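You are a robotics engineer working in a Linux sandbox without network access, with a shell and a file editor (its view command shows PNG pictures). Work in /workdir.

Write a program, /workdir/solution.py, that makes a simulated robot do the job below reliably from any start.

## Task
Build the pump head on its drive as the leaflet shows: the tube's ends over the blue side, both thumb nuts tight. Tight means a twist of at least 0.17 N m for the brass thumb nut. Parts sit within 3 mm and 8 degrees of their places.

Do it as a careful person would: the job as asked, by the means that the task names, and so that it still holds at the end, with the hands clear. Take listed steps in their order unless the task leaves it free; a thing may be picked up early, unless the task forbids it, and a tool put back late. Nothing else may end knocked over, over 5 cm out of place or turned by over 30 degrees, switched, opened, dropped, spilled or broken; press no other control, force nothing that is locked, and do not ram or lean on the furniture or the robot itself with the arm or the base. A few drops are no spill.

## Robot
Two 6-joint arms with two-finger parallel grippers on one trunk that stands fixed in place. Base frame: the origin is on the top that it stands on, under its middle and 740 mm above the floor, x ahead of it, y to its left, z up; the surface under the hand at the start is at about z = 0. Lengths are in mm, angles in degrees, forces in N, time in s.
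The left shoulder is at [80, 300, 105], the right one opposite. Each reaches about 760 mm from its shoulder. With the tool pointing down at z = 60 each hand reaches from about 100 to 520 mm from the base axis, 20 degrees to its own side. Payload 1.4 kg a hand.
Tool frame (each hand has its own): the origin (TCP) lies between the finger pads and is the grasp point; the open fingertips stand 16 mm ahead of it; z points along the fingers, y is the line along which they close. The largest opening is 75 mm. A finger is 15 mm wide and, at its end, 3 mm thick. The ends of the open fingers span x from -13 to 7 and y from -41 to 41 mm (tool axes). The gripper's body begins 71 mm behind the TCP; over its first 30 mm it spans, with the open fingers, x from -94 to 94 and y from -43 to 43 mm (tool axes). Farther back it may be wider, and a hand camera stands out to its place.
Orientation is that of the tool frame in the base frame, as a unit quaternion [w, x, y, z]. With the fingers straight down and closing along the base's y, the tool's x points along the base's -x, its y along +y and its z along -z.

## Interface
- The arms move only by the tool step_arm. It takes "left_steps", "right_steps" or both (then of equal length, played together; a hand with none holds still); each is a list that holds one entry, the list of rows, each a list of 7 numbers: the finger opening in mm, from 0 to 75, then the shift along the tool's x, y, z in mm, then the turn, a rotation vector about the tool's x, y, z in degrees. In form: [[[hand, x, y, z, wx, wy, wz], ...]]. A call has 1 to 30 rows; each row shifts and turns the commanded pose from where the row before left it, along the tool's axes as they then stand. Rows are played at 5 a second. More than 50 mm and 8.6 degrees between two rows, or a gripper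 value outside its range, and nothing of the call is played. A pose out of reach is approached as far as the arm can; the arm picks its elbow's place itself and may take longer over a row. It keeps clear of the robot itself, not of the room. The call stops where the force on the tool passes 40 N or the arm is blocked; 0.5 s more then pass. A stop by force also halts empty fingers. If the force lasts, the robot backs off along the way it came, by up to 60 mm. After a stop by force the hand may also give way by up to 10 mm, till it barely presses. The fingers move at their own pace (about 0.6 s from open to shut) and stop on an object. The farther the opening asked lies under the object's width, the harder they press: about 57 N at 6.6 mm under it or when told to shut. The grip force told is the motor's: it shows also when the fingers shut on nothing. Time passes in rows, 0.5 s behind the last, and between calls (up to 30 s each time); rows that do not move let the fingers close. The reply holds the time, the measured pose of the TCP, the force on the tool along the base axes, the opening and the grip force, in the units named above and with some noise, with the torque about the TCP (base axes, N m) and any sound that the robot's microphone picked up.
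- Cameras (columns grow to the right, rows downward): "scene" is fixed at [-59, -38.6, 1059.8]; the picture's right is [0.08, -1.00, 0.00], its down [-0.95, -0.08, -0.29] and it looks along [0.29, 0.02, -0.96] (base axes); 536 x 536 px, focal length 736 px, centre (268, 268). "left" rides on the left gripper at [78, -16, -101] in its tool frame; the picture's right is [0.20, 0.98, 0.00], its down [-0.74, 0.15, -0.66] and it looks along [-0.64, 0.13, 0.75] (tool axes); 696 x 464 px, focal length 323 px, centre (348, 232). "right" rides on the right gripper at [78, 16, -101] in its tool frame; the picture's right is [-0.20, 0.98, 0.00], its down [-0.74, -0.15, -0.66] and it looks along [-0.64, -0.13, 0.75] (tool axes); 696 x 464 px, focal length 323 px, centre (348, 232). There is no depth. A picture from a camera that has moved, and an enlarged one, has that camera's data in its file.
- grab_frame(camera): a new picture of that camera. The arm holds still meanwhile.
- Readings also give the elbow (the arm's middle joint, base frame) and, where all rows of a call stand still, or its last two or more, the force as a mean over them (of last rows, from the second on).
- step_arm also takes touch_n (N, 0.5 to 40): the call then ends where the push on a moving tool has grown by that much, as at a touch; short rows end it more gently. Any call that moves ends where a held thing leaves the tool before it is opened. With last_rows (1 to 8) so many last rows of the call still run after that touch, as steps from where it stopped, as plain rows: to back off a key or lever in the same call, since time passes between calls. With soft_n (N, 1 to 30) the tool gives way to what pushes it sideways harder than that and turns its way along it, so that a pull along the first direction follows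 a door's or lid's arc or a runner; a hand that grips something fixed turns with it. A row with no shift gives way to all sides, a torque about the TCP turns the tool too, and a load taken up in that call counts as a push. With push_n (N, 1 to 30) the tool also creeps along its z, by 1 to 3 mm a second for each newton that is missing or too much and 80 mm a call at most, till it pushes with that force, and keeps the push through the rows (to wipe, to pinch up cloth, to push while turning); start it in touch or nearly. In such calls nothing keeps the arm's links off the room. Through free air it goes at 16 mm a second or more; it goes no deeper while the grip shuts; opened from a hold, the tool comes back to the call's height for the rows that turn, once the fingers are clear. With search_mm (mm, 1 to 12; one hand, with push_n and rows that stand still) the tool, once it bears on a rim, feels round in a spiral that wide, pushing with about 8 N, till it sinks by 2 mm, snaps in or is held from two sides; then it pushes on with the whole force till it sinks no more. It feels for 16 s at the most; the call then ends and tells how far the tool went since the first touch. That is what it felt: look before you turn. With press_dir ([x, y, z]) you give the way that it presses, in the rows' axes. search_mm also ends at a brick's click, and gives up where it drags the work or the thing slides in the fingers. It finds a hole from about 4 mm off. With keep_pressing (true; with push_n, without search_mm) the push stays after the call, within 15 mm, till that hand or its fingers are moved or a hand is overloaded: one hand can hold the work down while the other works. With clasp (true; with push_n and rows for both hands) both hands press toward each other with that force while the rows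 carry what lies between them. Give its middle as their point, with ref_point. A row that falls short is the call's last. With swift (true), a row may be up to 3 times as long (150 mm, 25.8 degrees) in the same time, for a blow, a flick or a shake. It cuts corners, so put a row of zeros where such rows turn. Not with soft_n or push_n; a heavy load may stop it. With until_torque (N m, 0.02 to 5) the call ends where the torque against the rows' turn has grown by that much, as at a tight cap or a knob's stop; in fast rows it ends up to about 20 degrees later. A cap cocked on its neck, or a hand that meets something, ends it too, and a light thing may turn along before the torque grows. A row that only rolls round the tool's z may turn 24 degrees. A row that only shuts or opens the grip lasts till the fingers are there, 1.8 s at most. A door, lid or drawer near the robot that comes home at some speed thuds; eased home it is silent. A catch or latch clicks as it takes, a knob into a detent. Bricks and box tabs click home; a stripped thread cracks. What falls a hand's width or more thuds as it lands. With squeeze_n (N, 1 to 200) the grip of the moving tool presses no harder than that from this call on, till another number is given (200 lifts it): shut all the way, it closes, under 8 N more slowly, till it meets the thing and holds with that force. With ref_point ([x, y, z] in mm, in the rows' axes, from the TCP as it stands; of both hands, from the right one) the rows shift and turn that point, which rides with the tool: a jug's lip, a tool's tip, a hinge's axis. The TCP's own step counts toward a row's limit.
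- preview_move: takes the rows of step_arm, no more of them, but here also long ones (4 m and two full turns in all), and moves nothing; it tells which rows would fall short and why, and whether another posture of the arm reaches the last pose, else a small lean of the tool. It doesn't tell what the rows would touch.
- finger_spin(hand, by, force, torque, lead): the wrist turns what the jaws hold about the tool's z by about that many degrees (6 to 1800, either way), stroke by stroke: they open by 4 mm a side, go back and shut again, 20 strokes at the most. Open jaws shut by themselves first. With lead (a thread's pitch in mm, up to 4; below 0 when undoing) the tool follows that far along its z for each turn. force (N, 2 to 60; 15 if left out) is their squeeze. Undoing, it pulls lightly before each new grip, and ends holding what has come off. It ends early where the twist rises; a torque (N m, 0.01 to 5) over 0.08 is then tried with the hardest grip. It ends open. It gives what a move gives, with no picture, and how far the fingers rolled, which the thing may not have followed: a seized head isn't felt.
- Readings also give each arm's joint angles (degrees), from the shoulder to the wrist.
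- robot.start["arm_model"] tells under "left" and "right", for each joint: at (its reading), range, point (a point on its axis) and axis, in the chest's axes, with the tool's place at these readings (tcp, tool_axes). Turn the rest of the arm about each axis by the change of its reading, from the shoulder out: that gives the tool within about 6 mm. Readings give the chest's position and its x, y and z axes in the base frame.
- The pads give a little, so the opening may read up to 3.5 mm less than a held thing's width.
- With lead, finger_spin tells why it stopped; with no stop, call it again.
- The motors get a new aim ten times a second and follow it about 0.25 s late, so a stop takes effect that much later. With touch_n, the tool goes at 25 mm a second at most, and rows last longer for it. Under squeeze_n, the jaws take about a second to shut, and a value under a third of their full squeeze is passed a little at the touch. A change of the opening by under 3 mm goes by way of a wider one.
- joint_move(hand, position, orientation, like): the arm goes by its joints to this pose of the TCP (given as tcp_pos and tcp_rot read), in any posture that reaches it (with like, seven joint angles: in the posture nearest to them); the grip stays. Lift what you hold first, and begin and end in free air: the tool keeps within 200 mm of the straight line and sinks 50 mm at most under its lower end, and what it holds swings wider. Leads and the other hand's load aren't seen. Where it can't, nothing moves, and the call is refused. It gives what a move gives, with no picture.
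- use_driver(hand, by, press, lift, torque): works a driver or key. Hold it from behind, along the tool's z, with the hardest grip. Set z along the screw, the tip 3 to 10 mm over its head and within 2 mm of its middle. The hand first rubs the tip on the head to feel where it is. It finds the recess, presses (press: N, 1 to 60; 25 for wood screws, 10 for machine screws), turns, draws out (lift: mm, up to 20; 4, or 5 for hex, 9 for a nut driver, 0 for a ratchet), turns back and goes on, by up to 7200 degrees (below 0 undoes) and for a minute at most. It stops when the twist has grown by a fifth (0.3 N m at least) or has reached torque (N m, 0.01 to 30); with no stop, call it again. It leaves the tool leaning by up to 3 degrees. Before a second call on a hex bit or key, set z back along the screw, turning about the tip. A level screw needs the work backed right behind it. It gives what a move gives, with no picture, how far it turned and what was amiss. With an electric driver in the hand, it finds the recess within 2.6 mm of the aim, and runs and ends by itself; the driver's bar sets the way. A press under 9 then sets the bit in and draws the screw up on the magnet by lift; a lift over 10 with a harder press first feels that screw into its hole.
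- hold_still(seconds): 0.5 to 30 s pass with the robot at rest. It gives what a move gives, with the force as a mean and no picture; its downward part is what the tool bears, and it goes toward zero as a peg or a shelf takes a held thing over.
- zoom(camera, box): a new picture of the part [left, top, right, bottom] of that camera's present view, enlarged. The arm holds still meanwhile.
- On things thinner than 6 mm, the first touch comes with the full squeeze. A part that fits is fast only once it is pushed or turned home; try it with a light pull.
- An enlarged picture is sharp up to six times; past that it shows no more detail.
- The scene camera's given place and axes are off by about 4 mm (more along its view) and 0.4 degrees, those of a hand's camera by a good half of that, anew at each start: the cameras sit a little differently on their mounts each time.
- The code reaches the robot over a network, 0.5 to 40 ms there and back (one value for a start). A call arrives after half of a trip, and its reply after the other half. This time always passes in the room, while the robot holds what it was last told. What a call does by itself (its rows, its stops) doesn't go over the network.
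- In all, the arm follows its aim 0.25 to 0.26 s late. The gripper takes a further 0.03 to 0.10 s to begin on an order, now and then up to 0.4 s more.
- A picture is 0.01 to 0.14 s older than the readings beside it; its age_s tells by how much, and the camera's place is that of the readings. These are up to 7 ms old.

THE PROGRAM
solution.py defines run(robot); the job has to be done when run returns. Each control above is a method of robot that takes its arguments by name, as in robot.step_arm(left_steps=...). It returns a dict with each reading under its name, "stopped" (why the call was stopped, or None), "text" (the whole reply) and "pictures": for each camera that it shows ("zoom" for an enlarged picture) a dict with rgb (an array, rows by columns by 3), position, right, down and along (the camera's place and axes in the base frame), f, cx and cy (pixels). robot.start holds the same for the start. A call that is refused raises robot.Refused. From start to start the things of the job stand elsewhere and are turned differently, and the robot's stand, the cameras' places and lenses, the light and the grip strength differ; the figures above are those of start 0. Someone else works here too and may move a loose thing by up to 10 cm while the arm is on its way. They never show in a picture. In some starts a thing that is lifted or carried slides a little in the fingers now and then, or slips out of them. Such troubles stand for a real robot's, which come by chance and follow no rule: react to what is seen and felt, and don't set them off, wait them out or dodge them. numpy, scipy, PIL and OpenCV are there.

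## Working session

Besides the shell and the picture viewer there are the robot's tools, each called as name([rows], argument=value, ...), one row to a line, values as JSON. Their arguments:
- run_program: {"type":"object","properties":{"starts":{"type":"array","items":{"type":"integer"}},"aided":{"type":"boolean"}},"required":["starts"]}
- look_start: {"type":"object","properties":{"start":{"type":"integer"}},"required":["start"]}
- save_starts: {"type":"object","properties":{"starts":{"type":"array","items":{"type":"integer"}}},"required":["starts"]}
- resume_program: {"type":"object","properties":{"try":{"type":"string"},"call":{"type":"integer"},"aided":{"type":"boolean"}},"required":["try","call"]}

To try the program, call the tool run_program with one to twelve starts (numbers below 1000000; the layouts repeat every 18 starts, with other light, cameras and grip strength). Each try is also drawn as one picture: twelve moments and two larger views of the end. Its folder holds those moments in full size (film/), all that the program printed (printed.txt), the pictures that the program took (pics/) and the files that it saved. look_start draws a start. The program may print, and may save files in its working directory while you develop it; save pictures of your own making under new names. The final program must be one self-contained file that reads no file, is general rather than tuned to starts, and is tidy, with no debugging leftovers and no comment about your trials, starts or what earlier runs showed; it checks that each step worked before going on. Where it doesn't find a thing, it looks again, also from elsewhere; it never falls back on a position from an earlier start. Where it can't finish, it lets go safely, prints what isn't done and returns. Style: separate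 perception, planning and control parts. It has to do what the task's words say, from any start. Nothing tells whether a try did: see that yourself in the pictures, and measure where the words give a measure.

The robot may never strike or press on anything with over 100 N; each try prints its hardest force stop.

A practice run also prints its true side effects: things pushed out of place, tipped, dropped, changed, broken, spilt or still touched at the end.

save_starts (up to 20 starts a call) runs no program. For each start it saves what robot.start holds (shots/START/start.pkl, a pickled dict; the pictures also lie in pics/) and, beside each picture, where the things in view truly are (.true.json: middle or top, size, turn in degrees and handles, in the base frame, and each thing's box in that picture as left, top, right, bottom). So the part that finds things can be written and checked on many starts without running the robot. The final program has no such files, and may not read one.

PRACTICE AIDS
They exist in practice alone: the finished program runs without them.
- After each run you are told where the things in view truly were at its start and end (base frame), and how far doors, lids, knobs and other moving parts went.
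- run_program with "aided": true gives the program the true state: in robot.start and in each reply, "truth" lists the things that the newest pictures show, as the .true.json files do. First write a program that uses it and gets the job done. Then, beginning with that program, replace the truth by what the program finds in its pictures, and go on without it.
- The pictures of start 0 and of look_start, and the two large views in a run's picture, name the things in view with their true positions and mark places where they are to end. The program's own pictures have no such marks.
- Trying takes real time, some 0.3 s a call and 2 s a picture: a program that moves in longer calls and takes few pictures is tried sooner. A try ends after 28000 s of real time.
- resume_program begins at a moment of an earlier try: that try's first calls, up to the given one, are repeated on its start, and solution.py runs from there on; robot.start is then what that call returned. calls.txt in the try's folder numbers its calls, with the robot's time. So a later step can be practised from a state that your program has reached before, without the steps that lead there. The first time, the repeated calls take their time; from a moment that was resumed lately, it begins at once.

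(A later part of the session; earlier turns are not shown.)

```bash
cd /workdir; cat src/m_worker.py
```

```text
# ---------------------------------------------------------------- control: an arm with its camera

class Bench:
    """What is known to be on the table, and what has gone missing."""

    def __init__(self):
        self.things, self.lost, self.not_there = [], [], []
        self.span = (-440, 440)

    def all(self, model):
        return [thing for thing in self.things if thing.model is model]

    def loose(self, model):
        return [thing for thing in self.all(model) if not thing.mounted]

    @property
    def drive(self):
        return self.all(DRIVE)[0]

    @property
    def drive_looks(self):
        """The model that the drive is followed by, and the mounted track if that is a part of it."""
        track = [thing for thing in self.all(TRACK) if thing.mounted]
        return DRIVE_WITH_TRACK if track else DRIVE, track

    @property
    def tall(self):
        """The screens of the things that can hide a whole part."""
        return [thing.screen for thing in self.things if thing.model in (DRIVE, LEAFLET)]

    @property
    def shunned(self):
        """Things that were seen from afar more than once, but were not there on a close look."""
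        return [thing for thing in self.not_there
                if sum(other.model is thing.model and other.distance(thing.middle) < 15 for other in self.not_there) > 1]

    def add(self, thing):
        earlier = [old for old in self.lost if old.model is thing.model]
        if earlier:
            self.lost.remove(earlier[0])
            self.move(earlier[0], thing.frame)
        self.things.append(earlier[0] if earlier else thing)
        ys = thing.corners[:, 1]
        self.span = min(self.span[0], int(ys.min()) - 180), max(self.span[1], int(ys.max()) + 180)

    def move(self, thing, frame):
        """Gives a thing a new pose; the drive stands level on the table and takes along what is mounted."""
        if thing.model is DRIVE:
            frame = pose(frame[:3, 3] * [1, 1, 0], yaw=yaw_of(frame))
            for rider in self.things:
                rider.frame = frame @ inv(thing.frame) @ rider.frame if rider.mounted else rider.frame
        thing.frame = frame

    def lose(self, thing, times=1):
        thing.mounted = False
        self.things.remove(thing)
        self.lost.append(thing)
        self.not_there += [Thing(thing.model, thing.frame)] * times
        return Setback(f"the {thing.model.name} is not where it was")

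    def near(self, point, distance, *without):
        return [thing for thing in self.things if thing not in without and thing.distance(point, distance) < distance]

    def screens(self, thing, *without):
        """The things that may hide a part of this one."""
        return [other.screen for other in self.near(thing.middle, thing.model.radius + 70, thing, *without)
                if other.corners[:, 2].max() > thing.frame[2, 3] + 2 and not other.repeats(thing)]


class Worker:
    """One arm with its camera: looks at things, takes them and puts them in place."""

    PARKED = np.array([-8.0, -28.0, 100.0, 82.0, 90.0, 0.0])
    AROUND_NUT, TIGHT = 45.0, 0.27

    def __init__(self, robot, hand, bench):
        self.arm = Arm(robot, hand)
        self.camera = HandCamera(robot, self.arm)
        self.bench, self.other = bench, None
        self.held, self.hold, self.grip = None, None, None
        self.drive_bias, self.taken_at = None, None
        self.target, self.failures = None, []

    # -- moving about

    def space(self, *without, other_at=None):
        obstacles = [thing.obstacle for thing in self.bench.things if thing not in (self.held, *without)]
        other = arm_solid(self.other.arm.kinematics, self.other.arm.joints if other_at is None else other_at)
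        return Space(self.arm.kinematics, obstacles + [(other, np.eye(4)), (fence(*self.bench.span), np.eye(4))])

    def planner(self, part, *without):
        space = self.space(part, *without, other_at=self.PARKED)
        return Planner(space, self.camera.mount[:3, 3], self.failures, part, self.grip if part is self.held else grip_for(part))

    @property
    def load(self):
        return None if self.held is None else apply(self.hold, self.held.model.cloud)

    @property
    def load_radius(self):
        return 0.0 if self.held is None else self.held.model.radius

    def travel(self, joints, opening=None):
        width = self.arm.width if opening is None else max(opening, self.arm.width)
        tightness, stops = self.space().route(self.arm.joints, joints, width, self.load)
        if tightness > 0.6:
            raise Setback("there is no free way")
        self.arm.opening = self.arm.opening if opening is None else opening
        self.arm.follow(stops[1:])

    def hover(self, tool, heights, wanted, opening=None, sight=None):
        """Goes to the lowest of the heights over a tool pose at which the hand is clear, with a part in sight if given."""
        self.target, kinematics = tool, self.arm.kinematics
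        tools = np.array([eased(kinematics, shifted(tool, UP * height), radius=self.load_radius) for height in heights])
        joints = kinematics.inverse(tools)
        gaps = np.minimum(self.space().clearance(tools, opening or self.arm.width, self.load), body_gap(kinematics, joints) + 15)
        merit = np.where(kinematics.margin(joints) > 0, np.minimum(gaps, wanted), -np.inf)
        if sight is not None:
            merit -= [30 * max(self.planner(sight).hidden(frame) - 0.3, 0) for frame in tools]
        self.travel(self.arm.posture(tools[merit.argmax()]), opening)

    def park(self):
        self.target = None
        if np.abs(self.arm.joints - self.PARKED).max() > 5:
            self.travel(self.PARKED)

    def rise(self, height):
        self.arm.slide(eased(self.arm.kinematics, shifted(self.arm.tool, UP * height), radius=self.load_radius), 8.0)

    def lift(self):
        """Rises off the table, and over the studs where the hand is at the drive."""
        tool, level = self.arm.tool, 35.0
        lowest = apply(tool, [[0, 0, 16]] if self.held is None else self.load)[:, 2].min()
        if any(drive.distance(tool[:3, 3] * [1, 1, 0] + UP * 20) < 5 for drive in self.bench.all(DRIVE)):
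            level = STUD_TOP + 15
        if lowest < level:
            self.rise(max(level - lowest, 25))

    # -- looking

    def screens(self, thing, *without):
        if self.held is not None:
            self.held.frame = self.arm.tool @ self.hold
        return [self.arm.screen] + self.bench.screens(thing, *without)

    def see_drive(self, reach):
        """Corrects the arm by where its camera sees the drive; gives how far off that seemed."""
        drive, (model, track) = self.bench.drive, self.bench.drive_looks
        screens, spread = self.screens(drive, *track), [10, 10, 10, 5, 5, 5]
        view = self.camera.close_up(apply(drive.frame, block((-75, 75), (-60, 60), (DECK, STUD_TOP))), reach)
        fit = refine(view, model, drive.frame, spread, 3.0, screens) if reach <= 4 else Fit(drive.frame)
        if fit.score < 0.7:
            turns = range(-40, 41, 4) if reach > 50 else (-4, 0, 4)
            guesses = variants(drive.frame, view, turns, (-14, -7, 0, 7, 14))
            fit = max(fit, hunt(view, model, guesses, max(reach, 12), spread, screens, 0.82 if reach > 20 else 0.68))
        offset = np.linalg.norm(offset_between(drive.frame, fit.frame, UP * DECK)[:2])
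        if fit.score < (0.55 if offset < 8 else 0.66):
            if reach > 50:
                raise Setback("the drive is not where it was")
            return self.see_drive(45 if reach < 35 else 110)
        if offset > 20 and self.drive_bias is not None:
            raise Setback("the drive is not where it was")
        if offset > 55:
            self.bench.move(drive, fit.frame)
        self.arm.correct(drive.frame @ inv(fit.frame) @ self.arm.tool)
        self.drive_bias = self.arm.kinematics.bias
        return offset

    def meet_drive(self):
        """Looks at the drive from high above, to learn the arm's bias there; gives how far off the drive seemed."""
        self.arm.kinematics.bias, self.drive_bias = NO_BIAS, None
        self.target = self.planner(self.bench.drive).overlook()[1]
        self.travel(self.arm.posture(self.target), 75.0)
        self.camera.calibrate()
        offset = self.see_drive(40)
        self.see_drive(4)
        return offset

    def see_fallen(self, model):
        """Looks for a part that has fallen onto the drive; the next such look is to be from elsewhere."""
        self.meet_drive()
        built = [self.bench.drive] + [thing for thing in self.bench.things if thing.mounted]
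        view = self.camera.close_up(apply(built[0].frame, block((-75, 75), (-60, 60), (DECK, STUD_TOP + 15))), 10)
        for thing in find_fallen(view, model, built, [self.arm.screen]):
            self.bench.add(thing)
        self.failures.append(self.target)

    def see_near(self, thing, spread, reach=0.0, view=None):
        """Fits a thing where it should be, and if that fails, anywhere within reach."""
        view, screens = view or self.camera.close_up(thing.corners, 6 + reach / 2), self.screens(thing)
        guesses = variants(thing.frame, view, (-9, -4.5, 0, 4.5) if thing.model is NUT else (0,))
        fit = max(refine(view, thing.model, guess, spread, 2.5, screens) for guess in guesses)
        if reach and fit.score < 0.72:
            guesses = [frame for guess in guesses for frame in variants(guess, view, depths=(-5, 0, 5))]
            fit = max(fit, hunt(view, thing.model, guesses, reach, spread, screens, 0.68))
        return Fit(thing.least_turned(fit.frame), fit.score, fit.share)

    def see_loose(self, part):
        """Finds a loose part from above it, and the things around it; the part's known height corrects the arm's."""
        model, view, spread = part.model, self.camera.whole(), [10, 10, 10, 8, 8, 10]
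        turns = {ROTOR: range(0, 120, 12), DISC: range(0, 120, 15), NUT: (0, 9), ROLLER: (0,)}.get(model, (-6, 0, 6))
        rough = hunt(view, model, variants(part.frame, view, turns, (-12, -4, 4, 12)), 36, spread, self.screens(part))
        if rough.score < 0.75:
            foot = part.middle * [1, 1, 0] + UP * part.corners[:, 2].min()
            rough = max(rough, *(hunt(view, model, poses, 36, spread, self.screens(part)) for poses in rests(model, foot)))
        known, part.frame = part.frame, part.least_turned(rough.frame)
        close = self.camera.close_up(part.corners, 8)
        fit = self.see_near(part, spread, 4, close)
        seen = boss_placed(close, fit.frame, self.screens(part)) if model is NUT else fit.frame
        part.frame = known
        if fit.score < 0.62 or any(thing.mounted and thing.repeats(Thing(model, seen)) for thing in self.bench.things):
            raise self.bench.lose(part)
        shift = UP * np.clip(part.middle[2] - apply(seen, UP * model.height / 2)[2], -10, 10)
        self.arm.correct(shifted(self.arm.tool, shift))
        part.frame, view.frame = shifted(seen, shift), self.camera.frame
        self.see_around(part, view)

    def see_around(self, part, view):
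        for thing in self.bench.near(part.middle, 100, part):
            if thing.repeats(part) and not thing.mounted:
                self.bench.lose(thing)
            elif not thing.mounted and thing.model not in (DRIVE, LEAFLET):
                fit = match(view, thing.model, variants(thing.frame, view, (-3, 0, 3)), 20, [6, 6, 3, 2, 2, 3], self.screens(thing))
                if fit.score > 0.65 and fit.share > 0.3:
                    thing.frame = fit.frame

    def see_held(self, view=None):
        """Measures how the part lies in the hand."""
        part = self.held
        part.frame = self.arm.tool @ self.hold
        view = view or self.camera.close_up(part.corners, 10)
        fit = self.see_near(part, [4, 4, 4, 4, 4, 5], 8, view) if self.holding else Fit(part.frame)
        if part.model is ROLLER and fit.score:
            fit = max(refine(view, ROLLER, centred(guess, self.arm.tool), [4, 0.03, 4, 0.1, 4, 5], 1.0, self.screens(part))
                      for guess in variants(fit.frame, view, depths=np.arange(-6, 7, 1.5)))
        if fit.score < 0.5:
            raise Setback(f"the {part.model.name} is not in the hand as it should be")
        part.frame, self.hold = fit.frame, inv(self.arm.tool) @ fit.frame

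    def see_work(self, seat, reach=4):
        """Measures the drive, the part in the hand and what will carry it; gives the part's pose in its seat."""
        self.see_drive(reach)
        carrier, view = seat.carrier, None
        if carrier.model is ROTOR:
            view = self.camera.close_up(np.vstack([self.held.corners, carrier.corners]), 4)
        self.see_held(view)
        if carrier.model is ROTOR:
            fit = self.see_near(carrier, [0.5, 0.5, 0.1, 0.1, 0.1, 3], view=view)
            carrier.frame = fit.frame if fit.score > 0.5 else carrier.frame
        return inv(seat.frame()) @ self.held.frame

    def see_placed(self, part):
        """Measures a part that has been let go on the drive."""
        self.see_drive(4)
        fit = self.see_near(part, [2, 2, 3, 3, 3, 5], 8)
        if fit.score < 0.5:
            raise self.bench.lose(part)
        part.frame = fit.frame

    # -- taking and leaving

    @property
    def holding(self):
        return self.held is not None and self.arm.width > self.grip.width - 6

    def pick(self, part, seat):
        arm, near = self.arm, None
        for _ in range(3):
            self.grip = grip_for(part)
            grasp = self.planner(part).choose(seat, near)[1]
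            if grasp is None or part.lying and not isinstance(seat, Spot):
                raise Setback(f"the {part.model.name} cannot be grasped as it lies")
            top = part.corners[:, 2].max() - apply(part.frame @ grasp, [0, 0, 16])[2]
            if near is not None and np.linalg.norm(rotvec(inv(near) @ part.frame @ grasp)) < 25:
                break
            near = part.frame @ grasp
            self.hover(near, top + np.array([26, 40, 60, 80, 110]), 20, self.grip.opening, part)
            self.see_loose(part)
        else:
            raise Setback(f"the {part.model.name} looks different from each side")
        self.target, ahead = part.frame @ grasp, UP * min(top + 4, 14)
        arm.slide(eased(arm.kinematics, shifted(self.target, UP * (top + 8)), 0.0), 8.0)
        arm.settle(shifted(self.target, ahead), 1.5, 0)
        fit = self.see_near(part, [4, 4, 4, 3, 3, 4], 6)
        if fit.score > 0.55 and fit.share > 0.2:
            part.frame = fit.frame
        elif self.planner(part).hidden(arm.tool) < 0.5:
            raise self.bench.lose(part)
        arm.settle(shifted(part.frame @ grasp, ahead), 0.7, 3)
        if arm.lower(part.frame @ grasp) > 4.5:
            raise Setback(f"the fingers do not get down beside the {part.model.name}")
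        arm.grip(0.0, squeeze_n=200)
        self.held, self.hold, self.taken_at = part, inv(arm.tool) @ part.frame, (arm.tool, part.frame)
        self.lift()
        self.see_held()

    def release(self):
        arm, part = self.arm, self.held
        part.frame = arm.tool @ self.hold
        arm.relax()
        arm.grip(self.grip.let_go)
        self.held = None
        self.rise(max(part.corners[:, 2].max() - apply(arm.tool, [0, 0, 16])[2], 0) + 25)

    def leave(self, tool, frame):
        """Sets the held part down with the tool at a pose; the part comes to rest at the frame."""
        arm, part = self.arm, self.held
        self.hover(tool, (30, 45, 65), 20)
        arm.slide(eased(arm.kinematics, shifted(tool, UP * 12), 0.0, self.load_radius), 8.0)
        arm.slide(shifted(tool, UP * -5), 3.0)
        self.release()
        part.frame = frame

    def put_down(self, spots):
        """Leaves the held part on the best of the spots, or where it was taken if none is in reach."""
        grasp, planner = inv(self.hold), self.planner(self.held)
        options = [(*planner.turn_for(spot, grasp)[::-1], spot) for spot in spots]
        cost, turn, spot = min(options, key=first, default=(np.inf, None, None))
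        if cost == np.inf:
            return self.leave(*self.taken_at)
        tool = spot.tools(grasp[None])[0, turn]
        return self.leave(tool, spot.rest(tool @ self.hold))

    def get_clear(self):
        """Stops pressing and rises after a setback; a part that has left the hand counts as lost."""
        arm = self.arm
        if self.target is not None:
            self.failures.append(self.target)
        self.target = None
        arm.relax()
        if not self.holding:
            if self.held in self.bench.things:
                self.held.frame = arm.tool @ self.hold
                self.bench.lose(self.held)
            self.held = None
            arm.grip(min(arm.width + 10, 75.0) if arm.opening == 0 else arm.opening)
        self.lift()

    # -- building

    def enter(self, seat):
        """Brings the held part over its seat and a little way onto it; gives the part's pose once home."""
        arm, part = self.arm, self.held
        arm.kinematics.bias = self.drive_bias

        def tool_at(height):
            return shifted(seat.frame(seat.turns[turn]), UP * height) @ inv(self.hold)

        def line_up(tolerance, tries):
            arm.settle(tool_at(seat.entry + 4), tolerance, tries, self.hold[:3, 3], part.model.radius * (part.model.period > 20))

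        for _ in range(3):
            turn, cost = self.planner(part).turn_for(seat, inv(self.hold))
            if cost == np.inf:
                raise Setback(f"the {part.model.name} cannot be brought to its seat as it is held")
            self.hover(tool_at(STUD_TOP - seat.frame()[2, 3]), (20, 35), 15)
            self.see_work(seat, 15)
            if arm.kinematics.margin(arm.kinematics.inverse(tool_at(seat.entry + 4))) > 0.5:
                break
        arm.slide(eased(arm.kinematics, tool_at(seat.entry + 10), 0.0, part.model.radius), 8.0)
        for _ in range(5):
            line_up(0.8, 2)
            self.see_work(seat)
            line_up(0.35, 6)
            arm.dip(apply(inv(seat.frame()) @ arm.tool, self.hold[:3, 3])[2] - seat.entry + 7)
            if seat.entered(self.see_work(seat)):
                return seat.frame(seat.turns[turn])
            self.rise(16)
        raise Setback(f"the {part.model.name} does not go onto its seat")

    def sink(self, home):
        """Lowers the held part from its entry to its home.

        The track's tube may catch on the edge of a roller, where pressing only wedges it; so a track that stays high
        is lifted and brought down again a little to the side.
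        """
        arm, drop = self.arm, self.grip.drop
        if not drop and self.held.frame[2, 3] - home[2, 3] < 1:
            return
        for aside in (0, 6, 0, 10, -4, 4, 0):
            goal = home @ pose([0, aside, drop - 1.5]) @ inv(self.hold)
            arm.slide(goal, 3.0)
            if not drop or (inv(home) @ arm.tool @ self.hold)[2, 3] < drop + 2.8:
                return
            arm.slide(shifted(goal, UP * 22), 4.0)

    def insert(self, seat):
        """Puts the held part into its seat and checks that it sits there."""
        part, home = self.held, self.enter(seat)
        self.sink(home)
        self.release()
        part.frame = home
        self.see_placed(part)
        if not seat.holds(part.frame):
            raise Setback(f"the {part.model.name} does not sit right")
        part.mounted = True

    def twist(self, nut, tools, squeeze, torque):
        """Turns a nut through the tool poses, lets go and turns back; tells whether the torque ended the stroke."""
        arm = self.arm
        rows = [arm.posture(tool) + arm.lag for tool in tools]
        arm.grip(0.0, squeeze_n=squeeze)
        stopped = arm.play(rows[1:] + rows[-1:], until_torque=torque)
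        reached = np.argmin([np.abs(row - arm.joints).max() for row in rows])
        arm.play([arm.joints] * 2, [0.0, self.AROUND_NUT])
        self.held, nut.mounted = None, True
        arm.follow(rows[reached::-1])
        return "torque" in (stopped or "")

    def start_nut(self, thread):
        """Sets the held nut on its stud and gives it a first turn."""
        nut = self.held
        self.enter(thread)
        self.twist(nut, self.planner(nut).stroke(thread, self.arm.kinematics.forward(self.arm.aim - self.arm.lag)), 35, 0.15)
        self.rise(25)

    def tighten(self, nut, thread):
        """Runs a nut down stroke by stroke, then turns it with the hardest grip till the twist stops it twice."""
        arm, planner = self.arm, self.planner(nut)
        grasp = planner.twisting_grasp(thread)[1]

        def start():
            return shifted(thread.frame(), UP * np.clip(nut.frame[2, 3] - thread.frame()[2, 3], -1, 6)) @ grasp

        arm.kinematics.bias = self.drive_bias
        self.hover(start(), (30, 45), 12, self.AROUND_NUT)
        self.see_drive(10)
        arm.slide(start(), 5.0)
        stops, turned_by = 0, 0.0
        for count in itertools.count():
            if count % 3 == 0 or stops:
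                self.see_placed(nut)
                if not thread.centres(nut.frame):
                    nut.mounted = False
                    raise Setback("a nut is not on its stud")
            arm.settle(start(), 1.3, 1)
            tools = planner.stroke(thread, start(), 2.5 if stops else thread.STEP)
            stopped = self.twist(nut, tools, *((200, self.TIGHT) if stops else (35, 0.15)))
            stops = stops + 1 if stopped else 0
            turned_by += thread.STEP * len(tools)
            if stops == 3 or turned_by > 4500:
                break
        self.see_placed(nut)
        self.rise(30)
        if stops < 3 or not thread.holds(nut.frame):
            raise Setback("a nut does not come tight")
```

```bash
cd /workdir; cat src/h_plan.py; cat src/z_job.py
```

```text
# ---------------------------------------------------------------- planning: grasps and seats

class Grip:
    """How a kind of part is held: its width between the fingers, and tool poses in its frame, each with a cost.

    A part with a drop is let go that far over its seat, where the fingers would otherwise meet something.
    """

    def __init__(self, width, grasps, costs, drop=0.0):
        self.width, self.grasps, self.costs, self.drop = width, np.array(grasps), np.array(costs), drop
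        self.opening, self.let_go = min(width + 14, 75.0), width + 8


ALL_ROUND = [((0, 0), heading) for heading in range(0, 360, 10)]
TRACK_WALL = [(around(38.5, 0, start=angle, end=angle, count=1)[0, :2], angle + side)
              for angle in range(40, 141, 10) for side in (-90, 90)]


def grip_from_above(width, tips, spots=ALL_ROUND, lean_cost=0.1, drop=0.0, leans=range(-20, 31, 5)):
    """Grasps at spots, each a place and a heading, with the fingertips so high on the part."""
    grasps, costs = [], []
    for (place, heading), lean in itertools.product(spots, leans):
        turn = tool_down(heading, lean)
        dip = min((turn @ [x, 0, 4])[2] for x in (-4.5, 7))
        grasps.append(pose(np.array([*place, tips - dip]) - turn @ [0, 0, 12], turn))
        costs.append(lean_cost * abs(lean))
    return Grip(width, grasps, costs, drop)


def grip_lying(width, height, leans):
    """Grasps across a round part that lies with its x down: leaning toward its top, or as a last resort from above."""
    turns = [tool_down(0 if lean > 0 else 180, lean) for lean in (*leans, 90, -90, 105, -105)]
    return Grip(width, [pose(UP * height - turn @ [1, 0, 12], turn) for turn in turns], [0, 1, 0, 1, 15, 15, 16, 16])


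def grip_upside_down():
    """Grasps for a nut that stands on its top, leaning as far as the table allows."""
    grip = grip_from_above(24.5, 5.5, lean_cost=0.0, leans=(-30, 42))
    return Grip(grip.width, NUT_TURNED_OVER @ grip.grasps, grip.costs)


GRIPS = {ROTOR: grip_from_above(50, 1.5), ROLLER: grip_from_above(19, 4.0), DISC: grip_from_above(50, 1.2),
         TRACK: grip_from_above(12, 25.0, TRACK_WALL, drop=3.5), COVER: grip_from_above(20, 10.0),
         NUT: grip_from_above(24.5, 4.5, lean_cost=0.2)}
LYING_GRIPS = {ROLLER: grip_lying(19, 8.0, (65, 70, -55, -62)), NUT: grip_lying(24.5, 9.5, (60, 65, -50, -55))}
UPSIDE_DOWN, TWIST = grip_upside_down(), grip_from_above(24.5, 6.0, ALL_ROUND[:1], lean_cost=0.2)


def grip_for(part):
    if part.model is NUT and tilt_of(part.frame) > 135:
        return UPSIDE_DOWN
    return LYING_GRIPS[part.model] if part.lying and part.model in LYING_GRIPS else GRIPS.get(part.model)


def reach_cost(kinematics, tools, rise):
    """A cost for working at tool poses and so far above them: infinite out of reach, small well inside it."""
    joints = np.array([kinematics.inverse(shifted(tools, UP * z)) for z in (0, rise, rise + 40)])
    margin, gap = kinematics.margin(joints[:2]).min(0), body_gap(kinematics, joints)
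    gap = np.where(np.isnan(joints[2, ..., 2]), gap[:2].min(0), gap.min(0))
    cost = np.maximum(9 - margin, 0) ** 2 / 15 + np.maximum(20 - gap, 0) ** 2 / 25
    cost += (np.maximum(55 - joints[0, ..., 2], 0) / 10) ** 2 + np.abs(joints[0, ..., 5]) / 200
    return np.where((margin > 2.0) & (gap > -3.0), cost, np.inf)


class Seat:
    """Where a part belongs on the thing that carries it; the entry is how far above that it first touches."""

    def __init__(self, model, carrier, offset, entry):
        self.model, self.carrier, self.offset, self.entry = model, carrier, offset, entry
        self.turns = np.arange(0, 360, model.period or 15)

    def frame(self, turn=0.0):
        return self.carrier.frame @ pose(self.offset, yaw=turn)

    def tools(self, grasps):
        """The tool's pose for each of the grasps and each of the seat's turns."""
        return np.array([self.frame(turn) @ grasps for turn in self.turns]).swapaxes(0, 1)

    def costs(self, kinematics, tools):
        return reach_cost(kinematics, tools, self.entry + 6)

    def entered(self, place):
        """Whether a part that is so placed in the seat's frame has got past the first touch."""
        return np.hypot(*place[:2, 3]) < 3.5 and place[2, 3] < self.entry - 2.5

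    def holds(self, frame):
        """Whether a part at that pose sits in the seat."""
        place = inv(self.frame()) @ frame
        turned_by = abs(wrap(yaw_of(place), self.model.period)) if self.model.period > 20 else 0
        return np.hypot(*place[:2, 3]) < 2.5 and place[2, 3] < 2.2 and tilt_of(place) < 5 and turned_by < 8


class Thread(Seat):
    """A nut's seat. Its turns run clockwise, and a turn is the better the longer a stroke can go on from it."""

    STEP, STROKE = 7.5, 20

    def __init__(self, carrier, stud):
        super().__init__(NUT, carrier, (*stud, DECK + 39), 7)
        self.turns = np.arange(0, -360, -self.STEP)

    def entered(self, place):
        aside = np.hypot(*place[:2, 3])
        return aside < 2.3 and place[2, 3] < self.entry - 0.8 - 4 * max(aside - 1.3, 0)

    def centres(self, frame):
        place = inv(self.frame()) @ frame
        return np.hypot(*place[:2, 3]) < 3 and place[2, 3] < self.entry + 2 and tilt_of(place) < 12

    def costs(self, kinematics, tools):
        costs = super().costs(kinematics, tools)
        ahead = np.array([np.roll(costs, -i, 1) for i in range(self.STROKE + 1)])
        within = np.logical_and.accumulate(ahead < np.inf)
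        steps = within.sum(0) - 1
        strain = np.where(within, ahead, 0).sum(0) / np.maximum(steps, 1)
        return np.where(steps >= 6, costs + strain + 120 / np.maximum(steps, 1) - 120 / self.STROKE, np.inf)


class Spot(Seat):
    """A free place on the table. A part held at too steep a lean is left there to tip upright, or else onto its side."""

    def __init__(self, model, place):
        super().__init__(model, Thing(None, pose(place)), (0, 0, 0), 10)
        self.turns = np.arange(0, 360, 15)

    def tools(self, grasps):
        middle, limited = UP * self.model.height / 2, []
        for grasp in grasps:
            lean = math.degrees(math.atan2(-grasp[2, 0], -grasp[2, 2]))
            tilt = lean - (np.clip(lean, -25, 36) if -66 < lean < 77 else np.clip(lean - math.copysign(90, lean), -35, 47))
            dip = np.abs([math.sin(math.radians(tilt)), math.cos(math.radians(tilt))]) @ [self.model.radius, middle[2]] - middle[2]
            limited.append(shifted(turned(grasp, grasp[:3, 1] * tilt, middle), UP * dip))
        return super().tools(np.array(limited))

    def rest(self, frame):
        """The pose in which a part comes to rest that is let go here at the given one."""
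        place = self.frame()[:3, 3]
        if tilt_of(frame) < 45:
            return pose(place, yaw=yaw_of(frame))
        return laid(self.model, place, math.degrees(math.atan2(frame[1, 2], frame[0, 2])))


class Planner:
    """Chooses how one arm takes a part and brings it to its seat, shying from tool poses at which it has failed."""

    def __init__(self, space, eye, failures, part, grip):
        self.space, self.kinematics, self.eye, self.failures = space, space.kinematics, eye, failures
        self.part, self.grip = part, grip

    def doubt(self, tool):
        return sum(6 * math.exp(-(((tool - failed) * [2, 2, 2, 0.025]) ** 2).sum()) for failed in self.failures)

    def hidden(self, tool):
        """The share of the part that the hand's camera cannot see."""
        return self.space.hidden(apply(self.part.frame, self.part.model.cloud[::3]), apply(tool, self.eye))

    def pick_cost(self, tool):
        hidden = self.hidden(shifted(tool, UP * 30))
        cost = 12 * hidden + (40 * self.hidden(shifted(tool, UP * 120)) if hidden else 0)
        return cost + self.space.crowding(tool, self.grip.opening, 40, self.part.corners[:, 2].min()) + self.doubt(tool)

    def seat_cost(self, tool, seat):
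        last = shifted(tool, UP * self.grip.drop)
        return self.space.crowding(last, self.grip.let_go, max(seat.entry + 8, 20), 0.0) + self.doubt(tool)

    def overlook(self):
        """A tool pose high above the part, from which the camera sees all of its top, as (cost, pose)."""
        top, options = apply(self.part.frame, UP * DECK), []
        x, y = top[:2] - self.kinematics.base
        for aside, nearer in itertools.product((0, -40, 40, -80, 80), (0, 45)):
            turn, in_view = tool_down(math.degrees(math.atan2(y, x)) + aside), np.array([-20, 0, 135 - nearer])
            tool = eased(self.kinematics, pose(top - turn @ in_view, turn), pivot=in_view)
            cost = reach_cost(self.kinematics, tool, 0) + 15 * self.hidden(tool) + self.doubt(tool)
            options.append((cost + abs(aside) / 40 + nearer / 15, tool))
        return min(options, key=first)

    def choose(self, seat, near=None):
        """The cheapest grasp as (cost, grasp); near is a tool pose that it should stay close to."""
        picks, places = self.part.frame @ self.grip.grasps, seat.tools(self.grip.grasps)
        costs = (self.grip.costs + reach_cost(self.kinematics, picks, 15))[:, None] + seat.costs(self.kinematics, places)
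        if near is not None:
            costs += np.linalg.norm(picks[:, :3, :3] - near[:3, :3], axis=(1, 2))[:, None] * 5
        at_pick, at_seat, best = {}, {}, (np.inf, None)
        for i, j in zip(*np.unravel_index(np.argsort(costs, None), costs.shape)):
            least = min(at_pick.values(), default=0), min(at_seat.values(), default=0)
            if costs[i, j] + (sum(least) if len(at_pick) > 12 else 0) >= best[0]:
                break
            if i not in at_pick:
                at_pick[i] = self.pick_cost(picks[i])
            if costs[i, j] + at_pick[i] + least[1] < best[0]:
                key = tuple(np.round(places[i, j, :3].ravel() * ([8, 8, 8, 0.3] * 3)))
                if key not in at_seat:
                    at_seat[key] = self.seat_cost(places[i, j], seat)
                best = min(best, (costs[i, j] + at_pick[i] + at_seat[key], self.grip.grasps[i]), key=first)
        return best

    def turn_for(self, seat, grasp):
        """The number of the best of the seat's turns for a grasp, with its cost."""
        tools = seat.tools(grasp[None])
        costs = [cost + self.seat_cost(tool, seat) if cost < np.inf else cost
                 for tool, cost in zip(tools[0], seat.costs(self.kinematics, tools)[0])]
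        return int(np.argmin(costs)), min(costs)

    def onward_costs(self, spot, seat):
        """For each turn in which the part may be left on a spot, a cost for reaching it there and then its seat."""
        grasps = self.grip.grasps
        later = self.grip.costs + seat.costs(self.kinematics, seat.tools(grasps)).min(1)
        return (reach_cost(self.kinematics, spot.tools(grasps), 15) + later[:, None]).min(0)

    def stroke(self, thread, start, step=Thread.STEP):
        """Tool poses from a start clockwise round a stud, as far as the arm reaches and the hand is free."""
        tools = np.array([turned(start, UP * -step * i, thread.frame()[:3, 3]) for i in range(thread.STROKE + 1)])
        free = self.kinematics.margin(self.kinematics.inverse(tools)) > 1.0
        free &= self.space.clearance(shifted(tools, UP * 5), self.grip.opening) > 2.0
        return tools[:max(np.logical_and.accumulate(free).sum(), 3)]

    def twisting_grasp(self, thread):
        """The tool's pose in a thread's frame from which the best stroke begins, as (cost, grasp)."""
        options = [(*self.turn_for(thread, grasp), cost, grasp) for grasp, cost in zip(TWIST.grasps, TWIST.costs)]
        turn, cost, extra, grasp = min(options, key=lambda option: option[1] + option[2])
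        return cost + extra, pose(yaw=thread.turns[turn]) @ grasp


def free_spots(space, model, bases, clutter, count=3):
    """Places on the table with room for a part, handy for the arms that stand at the bases, the best first."""
    grid = table_grid((20, 480), (-420, 421), 15.0, 3.0).reshape(-1, 3)
    room = space.room(grid, model.radius + 60)
    if len(clutter):
        room = np.minimum(room, KDTree(clutter[:, :2]).query(grid[:, :2])[0])
    merit = np.where(room > model.radius + 4, np.minimum(room - model.radius, 45), -np.inf) - np.abs(grid[:, 1]) / 20
    for base in bases:
        merit -= 10 * ((np.linalg.norm(grid[:, :2] - base, axis=1) - 300) / 110) ** 4
    spots = []
    while len(spots) < count and merit.max() > -np.inf:
        place = grid[merit.argmax()]
        spots.append(Spot(model, place * [1, 1, 0]))
        merit[np.linalg.norm(grid - place, axis=1) < 70] = -np.inf
    return spots


# ---------------------------------------------------------------- planning: where to look

LOOKOUTS = [np.array([swing, *shape, 90.0, roll]) for swing in (-10, 15, 40, 65, 90)
            for shape in ((0, 95, 85), (20, 68, 85)) for roll in (-105, -55, 0, 55, 105)]


class Search:
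    """Keeps count of how likely each part of the table is to hold a missing thing of each kind."""

    def __init__(self, models):
        self.points = table_grid((-20, 540), (-560, 561), 20.0, 15.0).reshape(-1, 3)
        self.chance = {model: np.ones(len(self.points)) for model in models}
        self.looks = []

    def suspect(self, thing, spread, weight):
        if thing.model in self.chance:
            bell = np.exp(-((self.points - thing.middle)[:, :2] ** 2).sum(1) / 2 / spread ** 2) + 1e-9
            self.chance[thing.model] += weight * bell / bell.sum()

    def sight(self, view, screens):
        """Which points a view shows well, and from another side than the earlier looks did."""
        shown = in_sight(view, self.points, 0.1 * view.f) & ~screened(self.points, view.eye, screens, 18.0)
        for frame, seen in self.looks:
            if np.abs(frame - view.frame).max() < 30:
                shown &= ~seen
        return shown

    def gain(self, view, screens, models):
        seen = self.sight(view, screens)
        return sum(self.chance[model][seen].sum() / self.chance[model].sum() for model in models)

    def note(self, view, screens):
        seen = self.sight(view, screens)
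        self.looks.append((view.frame, seen))
        for chance in self.chance.values():
            chance[seen] *= 0.15


# ---------------------------------------------------------------- control: the job

class Job:
    """Builds the pump head in the leaflet's order, and tries each step anew after a setback."""

    ATTEMPTS, LOOKS, DETOUR = 7, 16, 8.0

    def __init__(self, robot):
        self.bench = Bench()
        self.scene = Camera(robot, "scene")
        self.workers = left, right = [Worker(robot, hand, self.bench) for hand in HANDS]
        left.other, right.other = right, left

    # -- finding things

    def screens(self, worker=None, joints=None):
        """The robot as the scene camera sees it, or as a worker's camera does from a posture."""
        screens = [(MAST, np.eye(4), 0.0), (ARM_BASES, np.eye(4), 0.0)]
        screens += [(arm_solid(w.arm.kinematics, w.arm.joints), np.eye(4), -15.0) for w in self.workers if w is not worker]
        return screens + ([(hand_solid(75), worker.arm.kinematics.forward(joints), 2.0)] if worker else [])

    def lookouts(self):
        """Each way of looking at the table, as a worker (none for the scene camera), a posture and a view."""
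        yield None, None, self.scene.lens
        for worker in self.workers:
            space = worker.space(other_at=worker.PARKED)
            for joints in LOOKOUTS:
                tool = worker.arm.kinematics.forward(joints)
                if space.clearance(tool, 75)[0] > 25 and body_gap(worker.arm.kinematics, joints) > 15:
                    yield worker, joints, worker.camera.lens_at(tool @ worker.camera.mount)

    def search(self, counts, looks):
        """Looks over the table, each time from where most is left to see, till so many things of each kind are known.

        Gives the doubtful things that were seen.
        """
        search, doubtful = Search(counts), []
        for thing in self.bench.lost:
            search.suspect(thing, 80, 20000)
        for _ in range(looks):
            wanted = [model for model, count in counts.items() if len(self.bench.all(model)) < count]
            if not wanted:
                break
            tall = self.bench.tall
            worker, joints, _ = max(self.lookouts(), key=lambda way: search.gain(way[2], self.screens(*way[:2]) + tall, wanted))
            if worker:
                worker.other.park()
                worker.travel(joints, 75.0)
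                if not worker.camera.mount_score:
                    worker.camera.calibrate()
            view, screens = (worker.camera if worker else self.scene).mosaic(), self.screens(worker, worker and worker.arm.joints)
            found, unsure = scan(view, self.bench.things, screens, self.bench.shunned)
            for thing in found:
                self.bench.add(thing)
            search.note(view, screens + self.bench.tall)
            for thing in unsure:
                search.suspect(thing, 20, 500)
            doubtful += unsure
        return doubtful

    def search_drive(self, model):
        for _ in range(2):
            if not self.bench.loose(model):
                worker = min(self.workers, key=lambda worker: worker.planner(self.bench.drive).overlook()[0])
                worker.other.park()
                worker.see_fallen(model)

    def find(self, model):
        """The loose things of a kind. If none is known they are looked for, and at last the likeliest is taken on trust."""
        bench = self.bench
        fallen = [thing for thing in bench.lost if thing.model is model and model is not DRIVE]
        if any(bench.drive.distance(thing.middle * [1, 1, 0]) < 30 for thing in fallen):
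            self.search_drive(model)
        if not bench.loose(model):
            doubtful = [thing for thing in self.search({model: len(bench.all(model)) + 1}, self.LOOKS) if thing.model is model]
            if fallen:
                self.search_drive(model)
            if doubtful and not bench.loose(model):
                bench.add(max(doubtful, key=lambda thing: sum(map(thing.repeats, doubtful))))
        if not bench.loose(model):
            bench.not_there.clear()
            raise Setback(f"no {model.name} can be found")
        return bench.loose(model)

    def locate_drive(self):
        """Measures the drive anew with the scene camera; a bare drive that is not nearby is looked for everywhere."""
        self.withdraw()
        drive, (model, track) = self.find(DRIVE)[0], self.bench.drive_looks
        view = self.scene.close_up(drive.corners, 110)
        poses = variants(drive.frame, view, range(-40, 41, 4))
        fit = examine(view, model, poses, 110, self.screens() + self.bench.screens(drive, *track))
        if fit.score > CLUES[DRIVE].sure:
            self.bench.move(drive, fit.frame)
        elif not any(thing.mounted for thing in self.bench.things):
            self.bench.lose(drive)
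            self.bench.not_there.pop()
            self.find(DRIVE)

    # -- choosing

    def spots(self, part, workers):
        clutter = TableMap(self.scene.whole(), self.screens() + [part.screen]).clutter()
        space = workers[0].space(part, other_at=Worker.PARKED)
        return free_spots(space, part.model, [worker.arm.kinematics.base for worker in workers], clutter)

    def detours(self, part, seat):
        """Ways of bringing a part to its seat by a free spot, as (cost, worker, part, spot)."""
        for taker, builder in itertools.product(self.workers, repeat=2):
            if reach_cost(taker.arm.kinematics, part.frame @ grip_for(part).grasps, 15).min() == np.inf:
                continue
            if seat.costs(builder.arm.kinematics, seat.tools(GRIPS[part.model].grasps)).min() == np.inf:
                continue
            for spot in self.spots(part, (taker, builder)):
                onward = builder.planner(Thing(part.model, spot.frame()), part).onward_costs(spot, seat)
                spot.turns = spot.turns[onward < onward.min() + 1.0]
                cost, grasp = taker.planner(part).choose(spot) if len(spot.turns) else (np.inf, None)
                if grasp is not None:
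                    turn = spot.turns[taker.planner(part).turn_for(spot, grasp)[0]]
                    cost += builder.planner(Thing(part.model, spot.frame(turn)), part).choose(seat)[0]
                    yield cost + self.DETOUR, taker, part, spot

    def plan(self, seat):
        """The cheapest next move toward filling a seat, as a worker, a part and where it is to go."""
        parts = self.find(seat.model)
        plans = [(worker.planner(part).choose(seat)[0], worker, part, seat)
                 for part in parts if not part.lying for worker in self.workers]
        if min(map(first, plans), default=np.inf) > self.DETOUR + 6:
            plans += [plan for part in parts for plan in self.detours(part, seat)]
        cost, *plan = min(plans, key=first, default=[np.inf])
        if cost == np.inf:
            for part in parts:
                self.bench.lose(part, times=2)
            raise Setback(f"the {seat.model.name} is out of reach")
        return plan

    # -- doing

    def call(self, worker):
        """Makes a worker ready: the other one out of the way, and its own bias known."""
        worker.other.park()
        if worker.drive_bias is None and worker.meet_drive() > 28:
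            self.locate_drive()
            worker.meet_drive()
        worker.arm.kinematics.bias = worker.drive_bias

    def fetch(self, seat):
        """Gets a part for the seat into a hand that can put it there; gives that worker."""
        for _ in range(5):
            worker, part, place = self.plan(seat)
            self.call(worker)
            worker.pick(part, place)
            if place is seat:
                return worker
            worker.put_down([place])
        raise Setback(f"the {seat.model.name} cannot be brought to its seat")

    def mount(self, seat):
        self.fetch(seat).insert(seat)

    def fasten(self, thread):
        nuts = [nut for nut in self.bench.all(NUT) if nut.mounted and thread.centres(nut.frame)]
        if not nuts:
            worker = self.fetch(thread)
            nuts = [worker.held]
            worker.start_nut(thread)
        worker = min(self.workers, key=lambda worker: worker.planner(nuts[0]).twisting_grasp(thread)[0])
        self.call(worker)
        worker.tighten(nuts[0], thread)

    def recover(self):
        """Frees the hands after a setback."""
        for worker in self.workers:
            worker.get_clear()
        for worker in self.workers:
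            if worker.held is not None:
                worker.put_down(self.spots(worker.held, [worker]))

    def steps(self):
        """The leaflet's steps, each as a name, an action and a seat."""
        drive = self.bench.drive
        yield "rotor", self.mount, Seat(ROTOR, drive, (0, 0, DECK), 8)
        rotor = self.bench.all(ROTOR)[0]
        for pin in PINS:
            yield "rollers", self.mount, Seat(ROLLER, rotor, (*pin, 8), 23)
        yield "disc", self.mount, Seat(DISC, rotor, (0, 0, 24), 7)
        yield "track", self.mount, Seat(TRACK, drive, (0, 0, DECK), 46)
        yield "cover", self.mount, Seat(COVER, drive, (0, 0, DECK + 34), 12)
        for stud in STUDS + STUDS[:1]:
            yield "nuts", self.fasten, Thread(drive, stud)

    def insist(self, action, *arguments, anew=True):
        """Does an action; after a setback frees the hands, takes its bearings anew and does it again."""
        for attempt in range(self.ATTEMPTS):
            try:
                if attempt:
                    self.recover()
                if attempt and anew:
                    self.locate_drive()
                    for worker in self.workers:
                        worker.drive_bias = None
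                return action(*arguments)
            except Setback as setback:
                trouble = setback
        raise trouble

    def survey(self):
        for worker in self.workers:
            worker.arm.jump(worker.PARKED)
        self.search({LEAFLET: 1, DRIVE: 1, **{model: CLUES[model].count for model in PARTS}}, 7)
        self.find(DRIVE)

    def withdraw(self):
        for worker in self.workers:
            worker.park()

    def finish(self):
        self.recover()
        self.withdraw()

    def run(self):
        name = "survey"
        try:
            self.insist(self.survey)
            for name, action, seat in self.steps():
                self.insist(action, seat)
        except Setback as setback:
            print(f"Not done: {name} and all after it, because {setback}.")
        try:
            self.insist(self.finish, anew=False)
        except Setback as setback:
            print(f"The hands are not parked, because {setback}.")


def run(robot):
    Job(robot).run()
```

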